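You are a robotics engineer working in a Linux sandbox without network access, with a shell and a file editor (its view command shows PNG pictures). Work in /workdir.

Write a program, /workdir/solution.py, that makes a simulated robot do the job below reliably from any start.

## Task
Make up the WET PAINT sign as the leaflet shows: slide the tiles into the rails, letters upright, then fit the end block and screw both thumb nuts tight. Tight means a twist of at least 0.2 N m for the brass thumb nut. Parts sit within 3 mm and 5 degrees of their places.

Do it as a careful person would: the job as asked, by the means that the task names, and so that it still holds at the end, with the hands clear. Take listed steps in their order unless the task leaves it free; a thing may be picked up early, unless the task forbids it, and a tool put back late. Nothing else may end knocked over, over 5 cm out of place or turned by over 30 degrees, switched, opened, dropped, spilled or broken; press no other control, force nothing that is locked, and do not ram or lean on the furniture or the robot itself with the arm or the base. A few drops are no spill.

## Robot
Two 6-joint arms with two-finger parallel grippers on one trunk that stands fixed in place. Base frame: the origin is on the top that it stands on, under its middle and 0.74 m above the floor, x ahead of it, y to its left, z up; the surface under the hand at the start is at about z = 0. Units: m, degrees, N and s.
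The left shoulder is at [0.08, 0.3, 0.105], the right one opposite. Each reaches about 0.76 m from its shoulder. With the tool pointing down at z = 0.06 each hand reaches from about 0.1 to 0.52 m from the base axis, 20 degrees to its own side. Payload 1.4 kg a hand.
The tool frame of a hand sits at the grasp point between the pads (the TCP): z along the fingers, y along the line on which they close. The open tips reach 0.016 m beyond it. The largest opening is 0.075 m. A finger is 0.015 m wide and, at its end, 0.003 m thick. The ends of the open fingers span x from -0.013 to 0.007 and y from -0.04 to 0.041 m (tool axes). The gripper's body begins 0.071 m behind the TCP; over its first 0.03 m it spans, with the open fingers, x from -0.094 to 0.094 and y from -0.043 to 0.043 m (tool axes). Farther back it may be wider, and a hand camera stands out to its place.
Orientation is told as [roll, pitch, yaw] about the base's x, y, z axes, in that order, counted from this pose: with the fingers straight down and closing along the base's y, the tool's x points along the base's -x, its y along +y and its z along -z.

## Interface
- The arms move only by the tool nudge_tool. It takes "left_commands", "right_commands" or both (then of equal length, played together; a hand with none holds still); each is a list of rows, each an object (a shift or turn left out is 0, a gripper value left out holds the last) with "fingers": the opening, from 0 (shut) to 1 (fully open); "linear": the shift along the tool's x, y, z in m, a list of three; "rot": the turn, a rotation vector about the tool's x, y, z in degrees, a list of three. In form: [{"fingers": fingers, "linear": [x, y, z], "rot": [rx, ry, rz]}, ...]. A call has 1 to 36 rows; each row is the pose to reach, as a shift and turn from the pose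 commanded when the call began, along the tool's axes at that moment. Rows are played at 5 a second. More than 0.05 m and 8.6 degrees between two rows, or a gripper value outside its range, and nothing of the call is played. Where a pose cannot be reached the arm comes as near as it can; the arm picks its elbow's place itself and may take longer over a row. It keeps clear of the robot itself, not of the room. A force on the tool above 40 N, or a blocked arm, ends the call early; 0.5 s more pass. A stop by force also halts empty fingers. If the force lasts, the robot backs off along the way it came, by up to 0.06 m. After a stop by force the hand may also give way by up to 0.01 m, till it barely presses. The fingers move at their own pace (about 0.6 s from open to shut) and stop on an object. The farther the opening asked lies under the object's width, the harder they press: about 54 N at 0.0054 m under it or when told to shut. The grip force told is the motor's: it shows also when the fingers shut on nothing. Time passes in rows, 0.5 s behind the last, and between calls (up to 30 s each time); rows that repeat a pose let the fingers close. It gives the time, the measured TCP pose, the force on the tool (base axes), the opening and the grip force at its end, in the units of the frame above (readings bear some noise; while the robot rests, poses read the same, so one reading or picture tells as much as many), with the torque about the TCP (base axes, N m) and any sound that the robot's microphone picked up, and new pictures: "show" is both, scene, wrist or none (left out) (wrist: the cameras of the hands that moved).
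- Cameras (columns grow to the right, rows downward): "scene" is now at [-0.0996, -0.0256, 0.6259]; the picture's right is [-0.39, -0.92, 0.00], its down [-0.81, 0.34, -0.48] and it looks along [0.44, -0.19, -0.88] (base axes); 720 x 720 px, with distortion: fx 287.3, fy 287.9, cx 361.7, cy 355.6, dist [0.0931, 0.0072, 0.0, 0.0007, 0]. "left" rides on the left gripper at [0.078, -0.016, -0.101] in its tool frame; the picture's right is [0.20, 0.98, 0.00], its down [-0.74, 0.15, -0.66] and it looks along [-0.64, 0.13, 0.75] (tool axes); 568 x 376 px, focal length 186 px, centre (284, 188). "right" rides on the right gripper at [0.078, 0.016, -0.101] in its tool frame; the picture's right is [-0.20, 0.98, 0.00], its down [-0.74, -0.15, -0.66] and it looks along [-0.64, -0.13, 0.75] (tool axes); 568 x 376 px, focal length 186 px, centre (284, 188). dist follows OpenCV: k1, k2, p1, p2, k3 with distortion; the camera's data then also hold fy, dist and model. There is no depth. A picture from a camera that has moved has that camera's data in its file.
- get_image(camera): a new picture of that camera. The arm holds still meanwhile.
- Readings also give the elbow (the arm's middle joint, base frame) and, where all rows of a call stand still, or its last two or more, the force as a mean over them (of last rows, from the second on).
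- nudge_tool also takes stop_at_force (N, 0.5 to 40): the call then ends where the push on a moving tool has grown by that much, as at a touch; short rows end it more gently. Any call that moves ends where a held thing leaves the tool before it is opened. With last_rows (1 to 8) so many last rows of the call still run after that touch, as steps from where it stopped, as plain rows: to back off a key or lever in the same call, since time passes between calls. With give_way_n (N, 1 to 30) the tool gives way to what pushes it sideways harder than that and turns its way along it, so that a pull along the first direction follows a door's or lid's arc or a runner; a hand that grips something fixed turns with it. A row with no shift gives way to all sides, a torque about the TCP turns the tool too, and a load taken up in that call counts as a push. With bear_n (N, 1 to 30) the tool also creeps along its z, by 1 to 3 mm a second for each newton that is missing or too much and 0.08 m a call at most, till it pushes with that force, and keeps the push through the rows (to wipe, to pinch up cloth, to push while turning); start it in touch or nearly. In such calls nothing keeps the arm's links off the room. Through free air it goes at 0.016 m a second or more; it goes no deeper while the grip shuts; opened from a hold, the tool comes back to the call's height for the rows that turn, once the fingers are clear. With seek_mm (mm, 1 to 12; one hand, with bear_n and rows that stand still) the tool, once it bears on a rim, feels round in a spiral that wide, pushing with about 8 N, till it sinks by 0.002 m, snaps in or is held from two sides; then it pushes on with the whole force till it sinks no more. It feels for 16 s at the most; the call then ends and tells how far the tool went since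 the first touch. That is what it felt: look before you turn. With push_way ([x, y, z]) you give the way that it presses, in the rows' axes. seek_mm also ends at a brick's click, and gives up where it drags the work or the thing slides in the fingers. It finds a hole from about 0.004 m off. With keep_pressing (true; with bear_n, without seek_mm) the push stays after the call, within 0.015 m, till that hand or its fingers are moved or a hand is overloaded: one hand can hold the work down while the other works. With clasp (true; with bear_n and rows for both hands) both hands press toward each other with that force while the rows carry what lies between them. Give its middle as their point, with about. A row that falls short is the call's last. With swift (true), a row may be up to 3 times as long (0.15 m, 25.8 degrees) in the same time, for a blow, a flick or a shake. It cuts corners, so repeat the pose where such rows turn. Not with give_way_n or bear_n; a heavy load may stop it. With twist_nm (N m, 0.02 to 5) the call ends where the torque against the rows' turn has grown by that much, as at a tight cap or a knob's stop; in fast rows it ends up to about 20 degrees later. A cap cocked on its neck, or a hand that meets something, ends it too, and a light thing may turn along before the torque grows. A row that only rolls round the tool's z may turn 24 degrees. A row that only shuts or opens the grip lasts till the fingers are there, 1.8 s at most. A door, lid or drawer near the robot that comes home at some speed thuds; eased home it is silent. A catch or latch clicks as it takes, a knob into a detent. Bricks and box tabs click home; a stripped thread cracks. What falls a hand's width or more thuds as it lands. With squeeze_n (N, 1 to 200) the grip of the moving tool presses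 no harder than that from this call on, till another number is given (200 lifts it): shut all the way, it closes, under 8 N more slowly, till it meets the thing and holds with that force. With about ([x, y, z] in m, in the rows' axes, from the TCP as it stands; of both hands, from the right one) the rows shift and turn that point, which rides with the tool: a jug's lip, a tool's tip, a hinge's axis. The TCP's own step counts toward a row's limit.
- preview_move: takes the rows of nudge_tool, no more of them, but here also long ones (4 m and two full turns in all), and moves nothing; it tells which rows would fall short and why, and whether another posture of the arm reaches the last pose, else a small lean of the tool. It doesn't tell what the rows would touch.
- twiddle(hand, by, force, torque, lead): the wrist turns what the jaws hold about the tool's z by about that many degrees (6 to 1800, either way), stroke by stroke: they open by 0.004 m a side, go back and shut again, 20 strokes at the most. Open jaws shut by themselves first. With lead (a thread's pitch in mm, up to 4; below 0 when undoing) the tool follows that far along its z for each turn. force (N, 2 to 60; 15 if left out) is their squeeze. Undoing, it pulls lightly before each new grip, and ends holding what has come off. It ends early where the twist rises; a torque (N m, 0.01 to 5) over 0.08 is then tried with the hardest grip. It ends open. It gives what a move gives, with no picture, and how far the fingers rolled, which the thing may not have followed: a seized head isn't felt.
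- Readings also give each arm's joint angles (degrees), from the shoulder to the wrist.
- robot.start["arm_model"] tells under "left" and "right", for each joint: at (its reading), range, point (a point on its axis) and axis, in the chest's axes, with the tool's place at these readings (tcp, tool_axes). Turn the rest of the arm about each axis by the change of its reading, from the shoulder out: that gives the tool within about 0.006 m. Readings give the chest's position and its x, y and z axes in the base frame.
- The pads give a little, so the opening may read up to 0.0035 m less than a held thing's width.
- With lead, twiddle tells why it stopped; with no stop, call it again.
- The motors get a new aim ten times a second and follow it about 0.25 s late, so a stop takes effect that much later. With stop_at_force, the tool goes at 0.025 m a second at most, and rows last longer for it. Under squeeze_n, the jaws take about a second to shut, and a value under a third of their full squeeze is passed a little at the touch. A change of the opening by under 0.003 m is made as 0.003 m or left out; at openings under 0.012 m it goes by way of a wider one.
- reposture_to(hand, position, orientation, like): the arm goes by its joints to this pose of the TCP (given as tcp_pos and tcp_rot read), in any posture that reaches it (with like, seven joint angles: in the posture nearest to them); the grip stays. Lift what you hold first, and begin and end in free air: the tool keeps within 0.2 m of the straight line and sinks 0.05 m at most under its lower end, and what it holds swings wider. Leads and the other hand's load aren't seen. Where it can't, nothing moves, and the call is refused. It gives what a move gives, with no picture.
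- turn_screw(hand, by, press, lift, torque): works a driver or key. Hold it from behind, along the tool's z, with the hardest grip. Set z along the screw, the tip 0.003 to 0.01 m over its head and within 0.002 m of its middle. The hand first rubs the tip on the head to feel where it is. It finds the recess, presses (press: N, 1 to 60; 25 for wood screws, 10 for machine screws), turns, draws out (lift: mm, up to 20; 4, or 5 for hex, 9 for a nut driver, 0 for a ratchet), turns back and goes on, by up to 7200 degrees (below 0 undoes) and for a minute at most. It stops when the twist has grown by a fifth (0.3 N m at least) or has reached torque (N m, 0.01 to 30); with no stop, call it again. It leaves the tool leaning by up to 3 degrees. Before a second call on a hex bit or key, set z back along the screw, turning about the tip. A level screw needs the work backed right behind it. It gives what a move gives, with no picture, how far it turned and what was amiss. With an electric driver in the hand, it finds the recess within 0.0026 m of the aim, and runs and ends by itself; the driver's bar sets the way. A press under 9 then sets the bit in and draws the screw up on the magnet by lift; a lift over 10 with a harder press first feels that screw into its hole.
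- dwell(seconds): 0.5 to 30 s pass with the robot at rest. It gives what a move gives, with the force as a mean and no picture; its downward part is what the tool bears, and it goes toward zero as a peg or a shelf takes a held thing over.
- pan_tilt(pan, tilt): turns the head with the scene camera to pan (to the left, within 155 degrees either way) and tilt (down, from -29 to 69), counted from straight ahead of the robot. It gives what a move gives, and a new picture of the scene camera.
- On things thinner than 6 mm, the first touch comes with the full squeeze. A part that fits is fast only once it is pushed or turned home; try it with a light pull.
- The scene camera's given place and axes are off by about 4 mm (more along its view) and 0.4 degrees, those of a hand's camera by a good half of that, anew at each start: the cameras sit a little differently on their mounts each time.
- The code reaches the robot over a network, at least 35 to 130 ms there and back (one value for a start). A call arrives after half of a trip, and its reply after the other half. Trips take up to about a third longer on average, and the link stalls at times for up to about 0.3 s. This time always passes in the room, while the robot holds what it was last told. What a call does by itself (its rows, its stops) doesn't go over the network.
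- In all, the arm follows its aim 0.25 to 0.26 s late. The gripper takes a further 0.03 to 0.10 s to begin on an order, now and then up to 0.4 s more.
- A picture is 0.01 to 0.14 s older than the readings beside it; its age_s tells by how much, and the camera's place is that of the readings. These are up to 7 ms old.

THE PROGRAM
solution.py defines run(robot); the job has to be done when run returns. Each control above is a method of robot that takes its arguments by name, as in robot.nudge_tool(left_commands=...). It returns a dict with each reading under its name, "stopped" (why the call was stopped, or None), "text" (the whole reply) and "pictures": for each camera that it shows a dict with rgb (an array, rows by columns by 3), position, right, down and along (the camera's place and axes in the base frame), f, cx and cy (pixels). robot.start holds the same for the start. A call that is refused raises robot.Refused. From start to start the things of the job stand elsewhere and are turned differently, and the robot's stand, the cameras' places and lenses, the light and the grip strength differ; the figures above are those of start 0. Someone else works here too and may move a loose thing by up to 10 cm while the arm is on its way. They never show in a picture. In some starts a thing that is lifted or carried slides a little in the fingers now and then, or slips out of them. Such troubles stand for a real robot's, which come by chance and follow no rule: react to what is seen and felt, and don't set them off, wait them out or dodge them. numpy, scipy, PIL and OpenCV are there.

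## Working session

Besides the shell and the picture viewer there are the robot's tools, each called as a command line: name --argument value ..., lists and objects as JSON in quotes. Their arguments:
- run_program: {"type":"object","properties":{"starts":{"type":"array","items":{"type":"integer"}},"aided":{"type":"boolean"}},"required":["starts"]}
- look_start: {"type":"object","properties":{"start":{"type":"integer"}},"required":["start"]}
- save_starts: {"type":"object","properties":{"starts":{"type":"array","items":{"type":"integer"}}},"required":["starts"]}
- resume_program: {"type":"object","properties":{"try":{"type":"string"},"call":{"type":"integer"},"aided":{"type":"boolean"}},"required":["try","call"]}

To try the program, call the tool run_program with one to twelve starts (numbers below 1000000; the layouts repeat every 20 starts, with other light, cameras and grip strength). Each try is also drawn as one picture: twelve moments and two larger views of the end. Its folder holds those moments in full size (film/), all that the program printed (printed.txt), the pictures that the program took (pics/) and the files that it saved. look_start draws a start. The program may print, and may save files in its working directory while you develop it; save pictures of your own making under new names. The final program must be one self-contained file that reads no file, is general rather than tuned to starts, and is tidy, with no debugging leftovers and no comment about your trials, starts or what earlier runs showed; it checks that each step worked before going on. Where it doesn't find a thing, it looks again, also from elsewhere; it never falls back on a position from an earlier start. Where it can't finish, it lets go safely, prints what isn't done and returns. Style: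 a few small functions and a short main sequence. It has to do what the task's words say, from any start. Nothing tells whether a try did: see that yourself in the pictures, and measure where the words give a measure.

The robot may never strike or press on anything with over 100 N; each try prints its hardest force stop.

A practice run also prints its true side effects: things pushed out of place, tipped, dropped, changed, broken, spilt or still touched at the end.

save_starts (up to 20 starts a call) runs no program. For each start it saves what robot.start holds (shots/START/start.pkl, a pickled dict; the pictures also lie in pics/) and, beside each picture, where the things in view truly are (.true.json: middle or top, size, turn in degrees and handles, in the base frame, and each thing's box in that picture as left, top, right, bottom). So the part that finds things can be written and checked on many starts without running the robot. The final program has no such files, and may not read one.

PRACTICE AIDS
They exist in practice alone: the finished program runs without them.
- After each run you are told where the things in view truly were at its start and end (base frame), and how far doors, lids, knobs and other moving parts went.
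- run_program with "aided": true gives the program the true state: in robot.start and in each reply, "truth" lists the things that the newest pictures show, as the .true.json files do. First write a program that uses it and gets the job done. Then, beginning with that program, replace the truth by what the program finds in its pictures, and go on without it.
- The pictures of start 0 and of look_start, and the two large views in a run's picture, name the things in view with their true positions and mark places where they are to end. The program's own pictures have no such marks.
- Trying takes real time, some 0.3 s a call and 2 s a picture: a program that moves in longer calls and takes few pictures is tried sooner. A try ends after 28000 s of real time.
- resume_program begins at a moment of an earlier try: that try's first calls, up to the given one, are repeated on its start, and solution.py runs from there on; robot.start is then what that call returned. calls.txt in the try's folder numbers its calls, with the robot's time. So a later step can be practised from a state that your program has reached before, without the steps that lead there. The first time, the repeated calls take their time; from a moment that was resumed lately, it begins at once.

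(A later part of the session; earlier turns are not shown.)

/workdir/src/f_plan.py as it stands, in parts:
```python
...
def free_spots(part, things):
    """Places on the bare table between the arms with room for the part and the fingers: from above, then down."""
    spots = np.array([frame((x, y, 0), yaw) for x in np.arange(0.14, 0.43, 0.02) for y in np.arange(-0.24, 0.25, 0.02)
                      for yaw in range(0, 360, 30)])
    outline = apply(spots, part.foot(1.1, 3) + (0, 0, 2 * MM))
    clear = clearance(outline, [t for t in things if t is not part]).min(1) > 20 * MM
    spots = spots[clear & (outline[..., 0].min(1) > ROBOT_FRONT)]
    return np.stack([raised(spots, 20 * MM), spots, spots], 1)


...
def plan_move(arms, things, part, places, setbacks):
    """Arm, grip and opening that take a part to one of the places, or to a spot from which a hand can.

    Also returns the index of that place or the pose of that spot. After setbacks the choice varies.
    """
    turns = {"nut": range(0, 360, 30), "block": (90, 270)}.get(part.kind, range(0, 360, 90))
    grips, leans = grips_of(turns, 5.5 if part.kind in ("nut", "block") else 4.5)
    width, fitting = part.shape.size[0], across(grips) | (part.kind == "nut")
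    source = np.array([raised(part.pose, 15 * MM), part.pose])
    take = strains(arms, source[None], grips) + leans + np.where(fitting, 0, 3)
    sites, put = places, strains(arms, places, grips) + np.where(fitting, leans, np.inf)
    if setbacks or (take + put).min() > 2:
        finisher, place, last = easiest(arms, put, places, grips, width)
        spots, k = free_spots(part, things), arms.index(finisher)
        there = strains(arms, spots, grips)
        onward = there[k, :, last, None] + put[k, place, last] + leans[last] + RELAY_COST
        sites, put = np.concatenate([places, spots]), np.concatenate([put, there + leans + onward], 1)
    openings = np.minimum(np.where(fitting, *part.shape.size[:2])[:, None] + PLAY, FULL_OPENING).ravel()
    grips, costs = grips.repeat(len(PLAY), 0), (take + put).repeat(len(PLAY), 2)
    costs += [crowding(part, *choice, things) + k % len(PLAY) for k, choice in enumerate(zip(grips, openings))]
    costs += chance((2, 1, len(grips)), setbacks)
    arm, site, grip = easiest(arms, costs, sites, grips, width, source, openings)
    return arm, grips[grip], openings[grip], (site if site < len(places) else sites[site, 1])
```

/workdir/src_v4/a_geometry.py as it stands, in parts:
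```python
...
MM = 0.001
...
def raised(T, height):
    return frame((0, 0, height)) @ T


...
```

```bash
cd /workdir; cat src/a_geometry.py src/b_parts.py src/e_arm.py
```

```text
"""Makes up the WET PAINT sign: tiles into the rails, the end block onto its studs, the thumb nuts tight.

All poses are 4 x 4 matrices in the base frame. The parts are found with the scene camera and then
measured with the hand cameras, by laying their outlines on the edges of the picture. The same
measurements tell how far each hand truly is from where its motors say.
"""
import contextlib
import itertools
import re

import cv2
import numpy as np
from scipy.linalg import block_diag
from scipy.optimize import linear_sum_assignment
from scipy.spatial import ConvexHull
from scipy.spatial.transform import Rotation

MM = 0.001
inv = np.linalg.inv
norm = np.linalg.norm


class Trouble(Exception):
    """A step that did not work."""


# ---------------------------------------------------------------- poses

def frame(pos=(0, 0, 0), yaw=0.0, pitch=0.0, roll=0.0):
    T = np.eye(4)
    T[:3, :3] = Rotation.from_euler("xyz", [roll, pitch, yaw], degrees=True).as_matrix()
    T[:3, 3] = pos
    return T


def rotation(axes):
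    return Rotation.from_matrix(np.transpose(axes)).as_matrix()


def apply(T, points):
    shift = T[:3, 3] if T.ndim == 2 else T[..., None, :3, 3]
    return np.asarray(points) @ np.swapaxes(T[..., :3, :3], -1, -2) + shift


def yaw_of(T):
    return np.degrees(np.arctan2(T[1, 0], T[0, 0]))


def tilt_of(T):
    return np.degrees(np.arccos(min(1.0, T[2, 2])))


def wrap(degrees, period=360):
    return (degrees + period / 2) % period - period / 2


def nudged(T, twist):
    """T shifted by twist[:3] and turned about its own origin by twist[3:], along the base axes."""
    out = T.copy()
    out[:3, :3] = Rotation.from_rotvec(twist[3:]).as_matrix() @ T[:3, :3]
    out[:3, 3] += twist[:3]
    return out


def twist_between(A, B):
    return np.r_[B[:3, 3] - A[:3, 3], Rotation.from_matrix(B[:3, :3] @ A[:3, :3].T).as_rotvec()]


def raised(T, height):
    return frame((0, 0, height)) @ T


def spread(shift, height, tilt, yaw):
    """Standard deviations of a twist, from millimetres and degrees."""
    return np.r_[np.array([shift, shift, height]) * MM, np.radians([tilt, tilt, yaw])]


def level(shift, yaw):
    """The same for a thing that is known to lie flat."""
    return spread(shift, 0.1, 0.05, yaw)


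def independent(*spreads):
    return np.diag(np.concatenate(spreads) ** 2)


EXACT = np.full(6, 1e-6)


# ---------------------------------------------------------------- the parts (outlines in mm)

TABLE, WOOD, RAIL, BROWN, FACE, FLANK, RED, TRAY, BRASS, STEEL, HOLE, HAND = range(12)
COLOURS = np.array([(165, 165, 160), (195, 145, 85), (50, 52, 56), (80, 50, 35), (235, 235, 232), (165, 165, 160),
                    (185, 35, 40), (220, 190, 125), (200, 150, 40), (170, 170, 175), (30, 22, 16), (45, 45, 45)], float)
DECK, RAIL_TOP, STUD_TOP, BLOCK_HEIGHT = 13.6, 20.8, 38.0, 12.0
STOP_X, RAIL_END, STUD_X, STUD_Y, ROW_Y, TILE_WIDTH = -111.6, 111.5, 137.3, 74.25, 36.1, 44.1
ROWS = (("*WET*", ROW_Y), ("PAINT", -ROW_Y))
STOCK = list(ROWS[0][0] + ROWS[1][0]) + ["block", "nut", "nut", "back"]
SYMMETRY = {"back": 180, "*": 180, "I": 180, "N": 180, "block": 180, "nut": 1}


def box(x0, x1, y0, y1):
    return [(x0, y0), (x1, y0), (x1, y1), (x0, y1)]


def disc(x, y, radius, corners=12):
    angles = np.arange(corners) * 2 * np.pi / corners
    return np.c_[x + radius * np.cos(angles), y + radius * np.sin(angles)]


def stroke(bottom_left, bottom_right, top_left, top_right):
    return [(bottom_left, -18.3), (bottom_right, -18.3), (top_right, 18.3), (top_left, 18.3)]


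def stem(left, right):
    return stroke(left, right, left, right)


def with_mirror(*outlines):
    return list(outlines) + [[(-x, y) for x, y in outline] for outline in outlines]


GLYPHS = {
    "*": [[(0, 13.5), (-10.6, 0), (0, -13.5), (10.6, 0)]],
    "W": with_mirror(stroke(7.2, 11.5, 13.4, 18.7), stroke(5.2, 10, -1.2, 2.8)),
    "E": [stem(-15, -7.5), box(-15, 13.8, 12.8, 18.3), box(-15, 12.2, -2.8, 2.8), box(-15, 14.9, -18.3, -12.8)],
    "T": [stem(-3.6, 3.6), box(-15.3, 15.3, 12.8, 18.3)],
    "P": [stem(-15.1, -7.8), [(-8, 18.3), (5, 18.3), (10.5, 16.2), (14, 12.5), (4, 12.8), (-8, 12.8)],
          [(4, 12.8), (14, 12.5), (15.2, 6.5), (7.9, 8.5)], [(7.9, 4.5), (7.9, 8.5), (15.2, 6.5), (13.6, 0), (4, 0.5)],
          [(-8, -5.3), (4, -5.3), (10, -3.5), (13.6, 0), (4, 0.5), (-8, 0.5)]],
    "A": with_mirror(stroke(9.2, 15.2, -1.2, 3.6)) + [box(-8, 8, -8.5, -3.4)],
    "I": [stem(-3.6, 3.6)],
    "N": with_mirror(stem(8.9, 15.4)) + [stroke(7.5, 15.4, -15.4, -7.5)],
}


def hull_planes(points):
    planes = ConvexHull(points).equations
    return planes[np.unique(planes.round(5), axis=0, return_index=True)[1]]


class Shape:
    """Convex prisms (outline, bottom, top, material of the top, of the sides) and points along their edges.

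    A prism that tapers has two outlines.
    """

    def __init__(self, prisms, step=3.0):
        self.prisms, self.solids, points, tangents = prisms, [], [], []
        for outline, z0, z1, top, side in prisms:
            rings = np.broadcast_to(outline, (2, *np.shape(outline)[-2:]))
            low, high = (np.c_[ring, np.full(len(ring), z)] * MM for ring, z in zip(rings, (z0, z1)))
            self.solids.append((hull_planes(np.vstack([low, high])), top, side))
            edges = list(zip(high, np.roll(high, 1, 0)))
            edges += list(zip(low, np.roll(low, 1, 0))) if z1 - z0 > 0.5 else []
            edges += list(zip(low, high)) if z1 - z0 > 3 else []
            for a, b in edges:
                count = max(1, int(norm(b - a) / MM / step))
                points += [a + (b - a) * (k + 0.5) / count for k in range(count)]
                tangents += [(b - a) / norm(b - a)] * count
        self.points, self.tangents = np.array(points), np.array(tangents)
        self.size = np.r_[2 * abs(self.points[:, :2]).max(0), self.points[:, 2].max()]


def board_shape():
    prisms = [(box(-161, 161, -88.2, 88.2), 0, DECK, WOOD, WOOD),
              (box(-161, STOP_X, -88.2, 88.2), DECK, 24.8, BROWN, BROWN)]
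    x0, x1, x2, lead = STOP_X, RAIL_END - 9.2, RAIL_END, 3.2
    for mid, out, z0, z1 in ((6.4, 65.5, DECK, 18.1), (10.5, 61.8, 18.1, RAIL_TOP)):
        rails = [[(x0, -mid), (x1, -mid), (x2, lead - mid), (x2, mid - lead), (x1, mid), (x0, mid)]]
        outer = np.array([(x0, out), (x1, out), (x2, out + lead), (x2, 88.3), (x0, 88.3)])
        rails += [outer * (1, -1), outer]
        prisms += [(rail, z0, z1, RAIL, RAIL) for rail in rails]
    return Shape(prisms + [(disc(STUD_X, s * STUD_Y, 2.8), DECK, STUD_TOP, STEEL, STEEL) for s in (-1, 1)], 4)


def tile_shape(glyph):
    return Shape([(box(-22.1, 22.1, -29.1, 29.1), 0, 3.4, FLANK, FLANK),
                  (box(-22.1, 22.1, -24.1, 24.1), 3.4, 10.6, FACE, FLANK)]
                 + [(outline, 10.6, 12.9, RED, RED) for outline in glyph], 2.5)


def fingers_shape():
    """The fully open fingers in the tool's frame."""
    cuts = ((-35, -39.6, 9.4, 12.7), (-20.8, -32.3, 9.4, 7.6), (-2.8, -20.4, 7.1, 4.9),
            (9.2, -11.2, 7.7, 2.5), (16.7, -3.4, 7.7, 0.3))
    prisms = []
    for side in (-1, 1):
        rings = [box(x0, x1, side * 37.5, side * (37.5 + thick)) for _, x0, x1, thick in cuts]
        prisms += [(rings[k:k + 2], cuts[k][0], cuts[k + 1][0], RAIL, RAIL) for k in range(len(cuts) - 1)]
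    shape = Shape(prisms, 1.5)
    lengthwise = abs(shape.tangents[:, 2]) > 0.3
    shape.points, shape.tangents = shape.points[lengthwise], shape.tangents[lengthwise]
    return shape


SHAPES = {letter: tile_shape(glyph) for letter, glyph in GLYPHS.items()}
SHAPES["board"], SHAPES["fingers"], SHAPES["blank"] = board_shape(), fingers_shape(), tile_shape([])
SHAPES["block"] = Shape([(box(-24.2, 24.2, -88, 88), 0, BLOCK_HEIGHT, BROWN, BROWN)]
                        + [(disc(0, s * STUD_Y, 3.5), BLOCK_HEIGHT, BLOCK_HEIGHT + 0.05, HOLE, HOLE) for s in (-1, 1)])
SHAPES["back"] = Shape([(box(-22.1, 22.1, -24.1, 24.1), 2.3, 9.5, FLANK, FLANK),
                        (box(-22.1, 22.1, -29.1, 29.1), 9.5, 12.9, FACE, FLANK)], 2.5)
SHAPES["shadow"] = Shape([(box(-2.1, 2.1, -88, 88), 0, 0.05, HOLE, HOLE)])
SHAPES["nut"] = Shape([(disc(0, 0, 6.5), 0, 3.8, BRASS, BRASS), (disc(0, 0, 13.15, 32), 3.8, 13.8, BRASS, BRASS),
                       (disc(0, 0, 2.9), 13.8, 13.85, HOLE, HOLE)])
SHAPES["tray"] = Shape([(box(-115, 115, -140, 140), 0, 4, TRAY, TRAY)]
                       + [(box(s * 111, s * 115, -140, 140), 4, 13, TRAY, TRAY) for s in (-1, 1)]
                       + [(box(-115, 115, s * 136, s * 140), 4, 13, TRAY, TRAY) for s in (-1, 1)], 12)


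class Thing:
    """A part, where it is believed to be, and the doubt that has arisen about that since it was last measured."""

    def __init__(self, kind, pose=np.eye(4)):
        self.kind, self.shape, self.pose = kind, SHAPES[kind], pose
        self.doubt = level(5, 3)

    def correct(self, twist):
        self.pose = nudged(self.pose, twist)

    def foot(self, share, count):
        """A grid of points over this share of its underside, in its own frame."""
        steps = np.linspace(-0.5, 0.5, count)
        return np.array(list(itertools.product(steps, steps, [0]))) * self.shape.size * share


def apart(one, other):
    return norm(one.pose[:2, 3] - other.pose[:2, 3])


def joined(base, parts):
    """The shape of a thing with the parts that lie on it."""
    prisms = list(base.shape.prisms)
    for part in parts:
        T = inv(base.pose) @ part.pose
        x, y, z = T[:3, 3] / MM
        prisms += [(outline @ T[:2, :2].T + (x, y), z0 + z, z1 + z, top, side)
                   for outline, z0, z1, top, side in part.shape.prisms]
    return Shape(prisms, 4)


def cast(origin, targets, bodies):
    """Material met by the ray to each target, and at which share of the way; bodies are (pose, solids)."""
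    depth, stuff = np.full(len(targets), np.inf), np.full(len(targets), TABLE)
    for T, solids in bodies:
        start, rays = apply(inv(T), origin), (targets - origin) @ T[:3, :3]
        for planes, top, side in solids:
            slope = rays @ planes[:, :3].T
            t = -(planes[:, :3] @ start + planes[:, 3]) / np.where(slope == 0, 1e-12, slope)
            enter = np.where(slope < 0, t, -np.inf)
            near = enter.max(1)
            hit = (near < np.where(slope >= 0, t, np.inf).min(1)) & (near > 0) & (near < depth)
            depth[hit] = near[hit]
            stuff[hit] = np.where(planes[enter[hit].argmax(1), 2] > 0.9, top, side)
    return stuff, depth


def clearance(points, things):
    """How far each point is at least from the things; below zero inside one."""
    gap = np.full(points.shape[:-1], np.inf)
    for thing in things:
        own = apply(inv(thing.pose), points)
        for planes, _, _ in thing.shape.solids:
            gap = np.minimum(gap, (own @ planes[:, :3].T + planes[:, 3]).max(-1))
    return gap


# ---------------------------------------------------------------- the arms

DOWN = np.diag([-1.0, 1, -1, 1])
JOINTS = [0, 1, 3, 4, 5, 6]
FULL_OPENING, FINGER_TIP, CARRY_HEIGHT = 75 * MM, 16 * MM, 70 * MM
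SHOULDER_OUT, UPPER_ARM, FOREARM, WRIST_LINK, FOREARM_SET = 0.02, 0.264, 0.2523, 0.0741, np.radians(13.74)
POSTS = np.array([(0.1, 0.3), (0, 0), (0.1, -0.3)])
WRIST_IN_TOOL, LEAST_ELBOW = np.array([-0.044, 0, -0.1663, 1]), np.radians(29)


def hand_solids(tool_in_camera, opening):
    """What the gripper may hide from its own camera."""
    parts = [[(x, y, z) for x in (-40, 22) for y in (-48, 48) for z in (-69, -170)]]
    for side in (-1, 1):
        rings = (((-7, 9.5), (-1, 3), 18), ((-15, 10), (-1, 5), 9), ((-64, 14), (-1, 27), -70))
        parts.append([(x, side * (opening / 2 / MM + y), z) for xs, ys, z in rings for x in xs for y in ys])
    return [(hull_planes(apply(tool_in_camera, np.array(part) * MM)), HAND, HAND) for part in parts]


class Linkage:
    """The geometry of one arm, and the errors of its readings as its camera has measured them.

    The errors are the offsets of the six joints, a twist of the arm's foot and a twist of its flange.
    rest is what they leave unexplained at the place of the last picture.
    """

    def __init__(self, start, hand):
        model, chest = start["arm_model"][hand], np.array(start["chest position"])
        self.hand, self.inward = hand, 1 if hand == "right" else -1
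        self.zero, self.limits = np.radians(model["at"])[JOINTS], np.radians(model["range"])[JOINTS]
        self.limits[2, 0] = LEAST_ELBOW
        self.points, self.axes = np.array(model["point"])[JOINTS] + chest, np.array(model["axis"])[JOINTS]
        self.axes /= norm(self.axes, axis=1, keepdims=True)
        self.tool = frame(np.array(model["tcp"]) + chest)
        self.tool[:3, :3] = rotation(model["tool_axes"])
        self.base = self.points[0, :2]
        self.forget()

    def forget(self):
        """Drops what has been measured; returns the covariance of the errors, which are least in the arm's middle."""
        self.errors, self.rest, self.rest_at = np.zeros(18), np.zeros(6), np.zeros(3)
        mix = np.eye(18)
        mix[6:9] -= self.slopes(self.posture(self.around(0, 0.31, 0.1)), np.eye(4))[:3]
        mix[6:9, 6:9] = np.eye(3)
        offsets = np.radians([0.8, 1.2, 1.2, 4, 2, 2])
        return mix @ independent(offsets, spread(4, 4, 1, 0.4), spread(1.5, 1.5, 0.6, 0.6)) @ mix.T

    def correct(self, change):
        self.errors = self.errors + change

    def forward(self, joints):
        """Tool pose and Jacobian at these joint angles."""
        T, points, axes = np.eye(4), np.zeros((6, 3)), np.zeros((6, 3))
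        for k, R in enumerate(Rotation.from_rotvec(self.axes * (joints - self.zero)[:, None]).as_matrix()):
            points[k], axes[k] = apply(T, self.points[k]), T[:3, :3] @ self.axes[k]
            T[:3, 3], T[:3, :3] = points[k] - T[:3, :3] @ R @ self.points[k], T[:3, :3] @ R
        T = T @ self.tool
        return T, np.vstack([np.cross(axes, T[:3, 3] - points).T, axes.T])

    def posture(self, T):
        """Rough joint angles for any array of tool poses; the elbow stays straight where they are too far."""
        x, y, z = np.moveaxis(T[..., :3, :] @ WRIST_IN_TOOL - (*self.base, self.points[1, 2]), -1, 0)
        swing = np.arctan2(y, x)
        cos, sin = np.cos(swing)[..., None], np.sin(swing)[..., None]
        ahead, aside = cos * T[..., 0, :3] + sin * T[..., 1, :3], cos * T[..., 1, :3] - sin * T[..., 0, :3]
        dip = np.arctan2(-T[..., 2, 2], ahead[..., 2])
        out, up = np.hypot(x, y) - SHOULDER_OUT - WRIST_LINK * np.cos(dip), z + WRIST_LINK * np.sin(dip)
        stretch = (out ** 2 + up ** 2 - UPPER_ARM ** 2 - FOREARM ** 2) / (2 * UPPER_ARM * FOREARM)
        bend = np.arccos(np.clip(stretch, -1, 1))
        upper = np.arctan2(up, out) + np.arctan2(FOREARM * np.sin(bend), UPPER_ARM + FOREARM * np.cos(bend))
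        tip, roll = np.arcsin(aside[..., 2]), np.arctan2(aside[..., 0], aside[..., 1])
        return np.stack([self.inward * swing, np.pi / 2 - upper, bend + FOREARM_SET, dip + upper - bend - FOREARM_SET,
< truncated lines 340-374 >
...at T."""
        foot, flange = self.ends(self.errors)
        return self.inverse(inv(foot) @ nudged(T, -self.rest_near(T)) @ inv(flange)) - self.errors[:6]

    def angles(self, T):
        """The same, roughly, for any array of true poses."""
        foot, flange = self.ends(self.errors)
        return self.posture(inv(foot) @ T @ inv(flange)) - self.errors[:6]

    def room(self, T):
        """Degrees left to the nearest end of a joint at these true poses."""
        joints = self.angles(T)
        return np.degrees(np.minimum(joints - self.limits[:, 0], self.limits[:, 1] - joints).min(-1))

    def strain(self, T):
        """How hard true poses are for the arm: 0 in easy reach, infinite out of it."""
        room, near_mast = self.room(T), np.maximum(np.degrees(self.angles(T)[..., 0]) - 60, 0)
        near_foot = np.maximum(0.18 - norm(T[..., :2, 3] - self.base, axis=-1), 0)
        cost = (np.maximum(14 - room, 0) / 4) ** 2 + (near_mast / 10) ** 2 + (near_foot / 0.04) ** 2
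        return np.where(room > 2.5, cost, np.inf)

    def leaned(self, T):
        """T, or T leaned about the finger tips as far as the arm's reach asks."""
        swing = self.inward * self.posture(T)[0]
        for lean in np.radians(np.arange(0, 50, 2)):
            turned = nudged(T, lean * np.array([0, 0, 0, np.sin(swing), -np.cos(swing), 0]))
            turned[:3, 3] += FINGER_TIP * (T[:3, 2] - turned[:3, 2])
            if self.room(turned) > 2:
                return turned
        return T

    def around(self, swing, radius, height, roll=0):
        """An upright tool pose, with the wrist at this radius from the arm's base, swung toward the mast."""
        wrist = frame((*self.base, height), self.inward * swing) @ frame((radius, 0, 0), roll) @ DOWN
        return self.leaned(wrist @ frame((-WRIST_IN_TOOL[0], 0, 0)))

    def gate(self, T):
        """A pose near T from which the hand can swing and roll clear of the mast and of its own shoulder."""
        swing, radius = np.degrees(self.posture(T)[0]), norm((T @ WRIST_IN_TOOL)[:2] - self.base)
        now, clear = (frame((*self.base, 0), self.inward * angle) for angle in (swing, min(swing, 55)))
        return self.leaned(clear @ frame((max(0.25 - radius, 0), 0, 0)) @ inv(now) @ T)


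class Arm(Linkage):
    """One arm, moved in true poses. held is the part in its hand, grip the tool's pose in that part's frame."""

    def __init__(self, robot, hand):
        super().__init__(robot.start, hand)
        self.robot, self.parked, self.barred = robot, False, False
        self.held = self.grip = self.came_from = None
        self.take(robot.start)
        self.aim, self.lens, self.lens_support = self.read, np.eye(4), 0

    def take(self, reply):
        """Notes a reply's readings."""
        roll, pitch, yaw = reply[self.hand + "_tcp_rot"]
        self.readings = reply[self.hand + "_joint angles"]
        self.read = frame(reply[self.hand + "_tcp_pos"], yaw, pitch, roll) @ DOWN
        self.opening, self.twist = reply[self.hand + "_grip_width"], reply[self.hand + "_wrist_torque"][2]
        self.joints = self.inverse(self.read)
        self.carry()

    def carry(self):
        self.pose = self.truly(self.joints)
        if self.held:
            self.held.pose = self.pose @ inv(self.grip)

    def seen_at(self, tool):
        """Notes the true pose of the tool that a picture has shown."""
        self.rest, self.rest_at = twist_between(self.modelled(self.joints, self.errors), tool), tool[:3, 3]
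        self.carry()

    def commands(self, aims, opening=None):
        """The rows that lead through these poses; their turn counts on past half a revolution."""
        rows, last = [], np.zeros(3)
        fingers = {} if opening is None else {"fingers": float(min(opening / FULL_OPENING, 1))}
        for aim in aims:
            shift, turn = np.split(twist_between(np.eye(4), inv(self.aim) @ aim), 2)
            last = min(turn, turn * (1 - 2 * np.pi / max(norm(turn), 1e-9)), key=lambda way: norm(way - last))
            rows.append({"linear": shift.tolist(), "rot": np.degrees(last).tolist(), **fingers})
        return {self.hand + "_commands": rows}

    def play(self, aims, opening=None, **options):
        """Commands a list of poses, as read. Tells whether a twist stopped them; any other stop is Trouble."""
        for first in range(0, len(aims), 36):
            part = aims[first:first + 36]
            reply = self.robot.nudge_tool(**self.commands(part, opening), **options)
            self.take(reply)
            self.barred = "out of reach" in reply["text"]
            self.aim = self.read if reply["stopped"] or self.barred else part[-1]
            if self.held and self.opening < self.held.shape.size[0] - 6 * MM:
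                self.held = None
                raise Trouble(f"a part slipped out of the {self.hand} hand")
            if reply["stopped"] and "twist_nm" in options and "torque grew" in reply["stopped"]:
                return True
            if reply["stopped"]:
                raise Trouble(reply["stopped"])
        return False

    def resync(self):
        """Commands the aim once more as a pose in the base frame, since stops shift the pose that rows count from."""
        turns = Rotation.from_matrix((self.aim @ DOWN)[:3, :3]).as_euler("xyz", degrees=True)
        with contextlib.suppress(self.robot.Refused):
            self.take(self.robot.reposture_to(hand=self.hand, position=self.aim[:3, 3].tolist(),
                                              orientation=turns.tolist(), like=self.readings))

    def follow(self, goals, step=30 * MM, turn=5.5, **options):
        """Goes through true poses, the joints turning evenly between them and the height changing evenly too."""
        aims, last = [], self.joints
        for goal in goals:
            joints = self.solve(goal)
            way = np.array([self.forward(q)[0] for q in np.linspace(last, joints, 7)])
            steps = np.reshape([twist_between(a, b) for a, b in zip(way, way[1:])], (6, 2, 3))
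            count = int(6 * (norm(steps, axis=2) / (step, np.radians(turn))).max()) + 1
            for share in np.arange(1, count + 1) / count:
                aims.append(self.forward(last + (joints - last) * share)[0])
                aims[-1][2, 3] = way[0, 2, 3] + (way[-1, 2, 3] - way[0, 2, 3]) * share
            last = joints
        return self.play(aims, **options)

    def line(self, goal, step=10 * MM, **options):
        """Moves the tool straight to a true pose."""
        twist = twist_between(self.pose, goal)
        count = int(norm(twist[:3]) / step) + 1
        return self.follow([nudged(self.pose, twist * k / count) for k in range(1, count + 1)], **options)

    def rise(self, height):
        """Lifts the hand; where the robot bars that, next to the arm's own foot, it first slides outward."""
        outward = self.read[:2, 3] - self.base
        if norm(outward) < 0.16 and self.short_rows([self.leaned(raised(self.pose, height))]):
            self.line(frame((*outward / norm(outward) * 25 * MM, 4 * MM)) @ self.pose)
        self.line(self.leaned(raised(self.pose, height)))
        self.resync()

    def settle(self, goal, within, tries=8):
        """Creeps to a true pose against the joints' friction and sag; returns the twist that is left."""
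        for _ in range(tries):
            if (abs(twist_between(self.pose, goal)) <= within).all():
                break
            short = twist_between(self.read, self.forward(self.solve(goal))[0])
            lead = twist_between(self.read, self.aim) + 0.9 * short
            self.play([nudged(self.read, np.clip(lead, -spread(7, 6, 2.5, 2.5), spread(7, 16, 2.5, 2.5)))])
        return twist_between(self.pose, goal)

    def arrive(self, goal, within, tries=8, step=10 * MM):
        """Goes straight to a true pose that nothing should bar, and settles there."""
        self.line(goal, step)
        self.settle(goal, within, tries)
        short = self.settle(goal, spread(3, 2.5, 4, 4), 4)
        if norm(short[:2]) > 5 * MM or short[2] < -3 * MM:
            raise Trouble(f"the {self.hand} hand does not get to its place")

    def fingers(self, opening):
        self.play([self.aim], opening)

    def travel(self, goal, **options):
        """Goes over everything on the table to a true pose."""
        start = self.around(0, 0.25, 0.16) if self.parked else self.pose
        start, end = (self.leaned(raised(T, max(CARRY_HEIGHT - T[2, 3], 0))) for T in (start, goal))
        way = [self.around(-100, 0.25, 0.16)] if self.parked else []
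        near = abs(self.posture(start) - self.posture(end)).max() < np.radians(20)
        way += [start] + ([] if near else [self.gate(T) for T in (start, end)]) + [end, goal]
        self.parked = False
        self.follow(way, **options)

    def park(self):
        """Swings out to the side, clear of the other arm and of the scene camera's view."""
        if not self.parked:
            start = self.leaned(raised(self.pose, max(CARRY_HEIGHT - self.pose[2, 3], 0)))
            swing = min(np.degrees(self.joints[0]), 55)
            self.follow([start, self.gate(start), self.around(swing, 0.25, 0.16),
                         self.around(-100, 0.25, 0.16), self.around(-100, 0.31, 0.16)])
            self.fingers(FULL_OPENING)
            self.resync()
            self.parked = True

    def short_rows(self, poses):
        """The numbers of those true poses, taken in turn, that the robot says it would not reach."""
        text = self.robot.preview_move(**self.commands([self.forward(self.solve(T))[0] for T in poses]))["text"]
        return [int(row) for row in re.findall(r"\d+", text.split("(")[0])]

    def can(self, poses, opening, margin):
        """Whether the robot itself is out of the way at these true poses, even this much nearer to its posts."""
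        if abs(self.opening - opening) > 5 * MM:
            self.fingers(opening)
        swings = np.linspace(min(np.degrees(self.joints[0]), 55), min(np.degrees(self.posture(poses[0])[0]), 55), 4)
        way = [self.around(swing, 0.3, 0.1) for swing in swings] + [self.gate(poses[0])]
        tested = [frame((*margin * gap / norm(gap), 0)) @ T
                  for T in poses for gap in sorted(POSTS - T[:2, 3], key=norm)[:2]]
        return all(row <= len(way) for row in self.short_rows(way + tested))

    def find_lens(self, view):
        """Measures from the open fingers how the camera sits against its given place; the clearest picture counts."""
        given, fingers = view.pose, [Thing("fingers", self.read)]
        fit(view, fingers, fingers, independent(spread(2.5, 3, 0.25, 0.25), EXACT), (10, 6, 4, 3, 2, 2))
        support = view.support(fingers, fingers)
        if support > self.lens_support:
            self.lens, self.lens_support = inv(given) @ view.pose, support
        view.pose = given

    def view(self):
        """A new picture from the hand's camera, placed where the camera is believed to be."""
        view = View(self.robot.get_image(camera=self.hand)["pictures"][self.hand])
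        if self.opening > FULL_OPENING - 0.3 * MM:
            self.find_lens(view)
        view.mount, self.rest = inv(self.read) @ view.pose @ self.lens, np.zeros(6)
        self.carry()
        view.pose, view.solids = self.pose @ view.mount, hand_solids(inv(view.mount), self.opening)
        return view


# ---------------------------------------------------------------- learning from the hand cameras

LEAST_SUPPORT = dict.fromkeys(SHAPES, 0.55) | {"board": 0.42, "block": 0.4, "back": 0.4, "blank": 0.3, "nut": 0.45}
JITTER, DRIFT = spread(1.2, 1, 0.25, 0.25), spread(0.3, 0.05, 0.03, 0.15)


def match_view(view, things, wanted, prior, effort):
    """Fits camera and things to a picture; returns whether the wanted thing (or any) shows, and the covariance."""
    expected = [mover.pose for mover in [view] + things]
    if effort or np.degrees(np.diag(prior)[3:6].max() ** 0.5) > 1:
        line_up(view, things, prior[:6, :6])
    if effort == 2 and wanted and wanted.kind in STOCK:
        score, pose = best_match(view, wanted.kind, wanted.pose[:3, 3], 35 * MM)
        wanted.pose = like(wanted.pose, pose, wanted.kind) if score > 0.55 else wanted.pose
    fit(view, things, things, prior, (8, 5, 3, 2), expected)
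    unseen = [thing for thing in things if view.support([thing], things) < LEAST_SUPPORT[thing.kind]]
    cov = fit(view, things, things, prior, (2,), expected, unseen)
    return (wanted not in unseen if wanted else view.support(things, things) > 0.55), cov


class Belief:
    """A Kalman filter over the errors of both arms and the poses of the things."""

    def __init__(self, arms):
        self.arms, self.cov = arms, block_diag(*[arm.forget() for arm in arms])
        for arm in arms:
            arm.carry()
        self.drop_things()

    def drop_things(self):
        self.rows = {arm: np.arange(18) + 18 * k for k, arm in enumerate(self.arms)}
        self.cov = self.cov[:36, :36]

    def expect(self, arm, view, things, jitter):
        """How the twists of camera and things hang on the filter's state, and their covariance."""
        for thing in things:
            if thing not in self.rows:
                self.rows[thing], self.cov = np.arange(6) + len(self.cov), np.pad(self.cov, (0, 6))
            self.cov[self.rows[thing], self.rows[thing]] += thing.doubt ** 2
            thing.doubt = DRIFT
        picks = np.eye(len(self.cov))
        camera = arm.slopes(arm.joints, view.mount) @ picks[self.rows[arm]]
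        A = np.vstack([camera] + [picks[self.rows[thing]] for thing in things])
        return A, A @ self.cov @ A.T + independent(jitter, np.zeros(6 * len(things)))

    def update(self, A, prior, twists, cov):
        gain = self.cov @ A.T @ inv(prior)
        change = gain @ twists
        self.cov = self.cov - gain @ (prior - cov) @ gain.T
        self.cov = (self.cov + self.cov.T) / 2 + np.diag((0.1 * change) ** 2)
        for owner, rows in self.rows.items():
            owner.correct(change[rows])

    def measure(self, arm, view, things, wanted, effort):
        """Learns from a picture if it shows the wanted thing (or any, with none); effort widens the search."""
        if wanted and effort:
            wanted.doubt = spread(8, 3, 6, 4) if effort == 2 and wanted.kind in STOCK else level(4 * effort, 2 * effort)
        A, prior = self.expect(arm, view, things, JITTER * (1 + 2 * effort))
        movers = [view] + things
        expected = [mover.pose for mover in movers]
        good, cov = match_view(view, things, wanted, prior, effort)
        tool = view.pose @ inv(view.mount)
        twists = np.concatenate([twist_between(T, mover.pose) for mover, T in zip(movers, expected)])
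        for mover, T in zip(movers, expected):
            mover.pose = T
        if good:
            self.update(A, prior, twists, cov)
            view.pose = tool @ view.mount
            arm.seen_at(tool)
        return good
```

```bash
cd /workdir; python3 - <<'E'
import re
p='src/f_plan.py'; s=open(p).read()
s=s.replace("return np.stack([raised(spots, 20 * MM), spots, spots], 1)","return np.stack([raised(spots, 20 * MM), spots], 1)")
s=s.replace("sites, put = np.concatenate([places, spots]), np.concatenate([put, there + leans + onward], 1)","sites, put = [*places, *spots], np.concatenate([put, there + leans + onward], 1)")
s=s.replace("(site if site < len(places) else sites[site, 1])","(site if site < len(places) else sites[site][1])")
open(p,'w').write(s)
E
cat dev/t_plan.py; cat src/z_debug.py; cat mk.sh; sed -n 60,100p src/e_arm.py
```

```text
import sys,pickle,glob,time,json
exec(''.join(open('/workdir/src/'+f).read() for f in ('a_geometry.py','b_parts.py','c_vision.py','d_find.py','e_arm.py','f_plan.py','g_steps.py')))
def kind(n): return 'board' if 'board' in n else 'tray' if 'tray' in n else 'block' if n=='end block' else 'nut' if 'nut' in n else ('*' if 'diamond' in n else n.split()[1].upper()) if 'tile' in n else None
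Arm.can=lambda s,p,o,m:True; Arm.park=lambda s:None
for n in map(int,sys.argv[1:]):
    class R: start=pickle.load(open(f'/workdir/shots/{n}/start.pkl','rb'))
    m=SignMaker(R); b=m.bench
    for x in json.load(open(glob.glob(f'/workdir/shots/{n}/pics/*scene.true.json')[0]))['things']:
        k=kind(x['name'])
        if k:
            t=Thing(k,frame((*x['centre'][:2],x['foot_top_z'][0]),x['yaw']))
            if k=='board': b.board=t
            else: (b.trays if k=='tray' else b.loose).append(t)
    out=[]; t0=time.time()
    for p in b.loose:
        if p.kind=='nut': places=np.array([on_board(*[(STUD_X, STUD_Y, STUD_TOP + 3, turn - k) for k in (0, 35, 70)]) for turn in range(0, 360, 30)])
        elif p.kind=='block': places=np.array([on_board(*[(STUD_X, 0, z, turn) for z in (STUD_TOP, STUD_TOP + 5, DECK)]) for turn in (0, 180)])
        else: places=on_board((APRON_X, ROW_Y, DECK + 15), (APRON_X, ROW_Y, DECK), (77, ROW_Y, DECK))[None]
        a,g,o,goal=plan_move(m.arms,b.things,p,b.board.pose@places,0)
        out.append('%s:%s%.0f/%.0f/%.0f%s'%(p.kind[:2],a.hand[0],yaw_of(g@DOWN),tilt_of(g@DOWN),o*1000,'' if np.ndim(goal)==0 else '>%d,%d'%tuple(goal[:2,3]*1000)))
    a,g,arc=m.plan_strokes(STUD_Y)
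    print(n,' '.join(out),a.hand[0],np.ptp(arc),'%.0fs'%(time.time()-t0))


# ---- development only
import pickle, traceback, time as _time
np.set_printoptions(precision=1,suppress=True,linewidth=220)
_N=[0]; _T=[0,None]; _CALLS=[]
def fmt(t): return np.r_[t[:3]*1000,np.degrees(t[3:])]
def overlay(view,things,scenery,sc=2):
    im=cv2.resize(view.rgb[:,:,::-1].astype(np.uint8),None,fx=sc,fy=sc,interpolation=cv2.INTER_CUBIC)
    for t in things:
        idx,tg,n,st,_=view.edges(t,scenery,2); px=view.project(apply(t.pose,t.shape.points[idx])); off=((tg-px)*n).sum(1)
        for p,o,s in zip(px,off,st):
            x,y=((p+.5)*sc-.5).round().astype(int); im[y:y+2,x:x+2]=(0,255,0) if abs(o)<1.2 and s>.15 else (255,0,255)
    return im
class _Robot:
    def __init__(s,r): s._r=r; s.start=r.start; s.Refused=r.Refused; s.calls=0
    def __getattr__(s,name):
        def call(**k):
            r=getattr(s._r,name)(**k); s.calls+=1; _T[0]=r.get('time',_T[0]); _T[1]=r.get('truth',_T[1]); _T[2:]=[s.calls]
            if name=='nudge_tool' and (r['stopped'] and 'torque grew' not in r['stopped'] or 'out of reach' in r['text']): print('   !! call',s.calls,[l.replace('approached as far as the arm can','').replace('the arm would meet ','')[:200] for l in r['text'].split('\n') if 'stopped' in l or 'out of reach' in l])
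            if name=='nudge_tool':
                odd=[l[:200] for l in r['text'].split('\n') if not re.match(r'(time|left.|right.|chest|head pan|$)',l) and 'stopped' not in l and 'out of reach' not in l]
                if odd: print('   !! odd',s.calls,odd)
                _CALLS.append((s.calls,k,r['text']))
            if 'twist_nm' in k: print('   stroke twist',r['left_wrist_torque' if 'left_commands' in k else 'right_wrist_torque'][2])
            snd=[l for l in r['text'].split('\n') if 'sound' in l or 'heard' in l or 'thud' in l or 'crack' in l]
            if snd: print('   !! sound',s.calls,snd)
            return r
        return call
_view=Arm.view
def _v(self):
    self.last_view=_view(self); return self.last_view
Arm.view=_v
_look=Hands.look
def _l(self,arm,wanted=None):
    p0=arm.pose; g0=arm.grip; _N[0]+=1; ok='FAIL'
    try:
        r=_look(self,arm,wanted); ok=''; return r
    finally:
        v=arm.last_view; near=[t for t in self.bench.things if t is not arm.held]
        sup=[(t,v.support([t],near)) for t in near]
        im=overlay(v,near,near); h=''
        if arm.held:
            v.solids=v.solids[:3]; h=' held %s %.2f'%(fmt(twist_between(inv(g0),inv(arm.grip))),v.support([arm.held],near+[arm.held]) or 0)
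            im2=overlay(v,[arm.held],near+[arm.held]); m=(im2[...,1]==255)&(im2[...,0]==0)|(im2[...,1]==0)&(im2[...,0]==255); im[m]=im2[m]
        print(' L%d c%d %s %s%s'%(_N[0],_T[2],arm.hand[0],ok,fmt(twist_between(p0,arm.pose))),' '.join('%s%s:%.2f'%('>'*(t is wanted),t.kind,s) for t,s in sup if (t is wanted or 0<s<.55 and t.kind!='tray'))+h+''.join(' @%s'%np.array(self.bench.place_of(t)) for t in [arm.held]+self.bench.loose+self.bench.fitted[-1:] if t and (t.kind in('nut','block') or t is wanted) and abs(self.bench.place_of(t)[0]-120)<45 and abs(self.bench.place_of(t)[1])<80))
        cv2.imwrite('o%03d.jpg'%_N[0],im,[1,80])
Hands.look=_l
_pm=plan_move
def plan_move(arms,things,part,places,chance):
    c=_T[2]; arm,grip,op,goal=_pm(arms,things,part,places,chance)
    print(' plan',part.kind,(part.pose[:3,3]*1000).round(),arm.hand,'turn %.0f lean %.0f op %.0f'%(yaw_of(grip@DOWN),tilt_of(grip@DOWN),op*1000),goal if np.ndim(goal)==0 else 'relay %s %.0f'%((goal[:2,3]*1000).round(),yaw_of(goal)),'calls',_T[2]-c)
    return arm,grip,op,goal
_ps=Hands.persist
def _p(self,name,step,*a):
    print('==',name,'t=%.0f call %s'%(_T[0],_T[2:]))
    r=_ps(self,name,step,*a)
    return r
Hands.persist=_p
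_sv=Bench.survey
def _s(self,view):
    _N[0]+=1
    try: _sv(self,view)
    finally:
        print(' S%d'%_N[0],' '.join('%s%s:%.2f'%(t.kind,(t.pose[:3,3]*1000).round().astype(int).tolist() if t.kind in('board','nut','block') or t.doubt[2]>MM else '',view.support([t],self.things) or 0) for t in self.things))
        cv2.imwrite('o%03d.jpg'%_N[0],overlay(view,self.things,self.things)[240:1000],[1,85])
Bench.survey=_s
_pst=SignMaker.plan_strokes
def _pp(self,y):
    arm,grip,arc=_pst(self,y); print(' strokes',arm.hand,'lean %.0f'%tilt_of(grip@DOWN),arc[[0,-1]]); return arm,grip,arc
SignMaker.plan_strokes=_pp
_wr=SignMaker.wring
def _w(self,arm,e):
    m=_wr(self,arm,e); print('  wring %.2f/%.2f'%(m,e-AMPLY_TIGHT)); return m
SignMaker.wring=_w
_st=Arm.settle
def _se(self,goal,within,tries=8):
    c=_T[2]; m=_st(self,goal,within,tries)
    if (abs(m)>within).any(): print('   settle left',fmt(m),_T[2]-c)
    return m
Arm.settle=_se
_cal=Hands.calibrate
def _c(self):
    _cal(self)
    for a in self.arms: print(' cal',a.hand,np.degrees(a.errors[:6]),fmt(a.errors[6:12]),'lens',fmt(twist_between(np.eye(4),a.lens)),'%.2f'%a.lens_support)
Hands.calibrate=_c
_ms=Belief.measure
def _m(self,arm,view,things,wanted,effort):
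    if effort: print('   effort',effort)
    return _ms(self,arm,view,things,wanted,effort)
Belief.measure=_m
_run=run
def run(robot):
    with open('out.txt','w') as f, contextlib.redirect_stdout(f):
        t0=_time.time(); _T[2:]=[0]
        try: _run(_Robot(robot))
        except Exception: traceback.print_exc(file=f)
        pickle.dump(_CALLS,open('calls.pkl','wb'))
        print('END t=%.0f calls %d real %.0f'%(_T[0],_T[2],_time.time()-t0))
def assume(m,rows=0,block=False,nuts=()):
    b=m.bench; parts=[Thing(l,b.seat(home_x(i),y,DECK)) for w,y in ROWS[:rows] for i,l in enumerate(w)]
    if block: parts+=[Thing('block',b.seat(STUD_X,0,DECK))]
    parts+=[Thing('nut',b.seat(STUD_X,y,DECK+BLOCK_HEIGHT)) for y in nuts]; b.fix(parts)
def verbose(robot):
    can=Arm.can
    def c(self,poses,op,mg):
        pm=robot._r.preview_move; txt=[]
        class P:
            def preview_move(s,**k): r=pm(**k); txt.append(r['text']); return r
        old=self.robot; self.robot=P(); ok=can(self,poses,op,mg); self.robot=old
        print(self.hand[0],ok,np.degrees(self.angles(poses[-1])).round().astype(int),(poses[-1][:3,3]*1000).round().astype(int),re.sub(r'(, \d+)+(, \d+)',r'..\2',txt[0])[27:150].replace('\n','|')); return ok
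    Arm.can=c
#!/bin/bash
cd /workdir; ./build.sh a_geometry.py b_parts.py c_vision.py d_find.py e_arm.py f_plan.py g_steps.py "$@"; python3 -m py_compile solution.py && wc -l solution.py
        return T, np.vstack([np.cross(axes, T[:3, 3] - points).T, axes.T])

    def posture(self, T):
        """Rough joint angles for any array of tool poses; the elbow stays straight where they are too far."""
        x, y, z = np.moveaxis(T[..., :3, :] @ WRIST_IN_TOOL - (*self.base, self.points[1, 2]), -1, 0)
        swing = np.arctan2(y, x)
        cos, sin = np.cos(swing)[..., None], np.sin(swing)[..., None]
        ahead, aside = cos * T[..., 0, :3] + sin * T[..., 1, :3], cos * T[..., 1, :3] - sin * T[..., 0, :3]
        dip = np.arctan2(-T[..., 2, 2], ahead[..., 2])
        out, up = np.hypot(x, y) - SHOULDER_OUT - WRIST_LINK * np.cos(dip), z + WRIST_LINK * np.sin(dip)
        stretch = (out ** 2 + up ** 2 - UPPER_ARM ** 2 - FOREARM ** 2) / (2 * UPPER_ARM * FOREARM)
        bend = np.arccos(np.clip(stretch, -1, 1))
        upper = np.arctan2(up, out) + np.arctan2(FOREARM * np.sin(bend), UPPER_ARM + FOREARM * np.cos(bend))
        tip, roll = np.arcsin(aside[..., 2]), np.arctan2(aside[..., 0], aside[..., 1])
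        return np.stack([self.inward * swing, np.pi / 2 - upper, bend + FOREARM_SET, dip + upper - bend - FOREARM_SET,
                         np.pi / 2 - self.inward * tip, self.inward * roll], -1)

    def inverse(self, T):
        """Exact joint angles for one tool pose."""
        joints = self.posture(T)
        for _ in range(4):
            there, J = self.forward(joints)
            joints = joints + np.linalg.solve(J.T @ J + 1e-6 * np.eye(6), J.T @ twist_between(there, T))
            joints[2] = max(joints[2], FOREARM_SET + 0.1)
        return joints

    def ends(self, errors):
        """The errors of foot and flange as poses."""
        foot = frame((*self.base, 0))
        return nudged(foot, errors[6:12]) @ inv(foot), nudged(np.eye(4), errors[12:])

    def modelled(self, joints, errors):
        foot, flange = self.ends(errors)
        return foot @ self.forward(joints + errors[:6])[0] @ flange

    def slopes(self, joints, mount):
        """How the errors twist something that rides on the tool."""
        T, *others = (self.modelled(joints, self.errors + step) @ mount for step in 1e-6 * np.eye(19, 18, -1))
        return np.array([twist_between(T, other) for other in others]).T / 1e-6

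    def rest_near(self, T):
```

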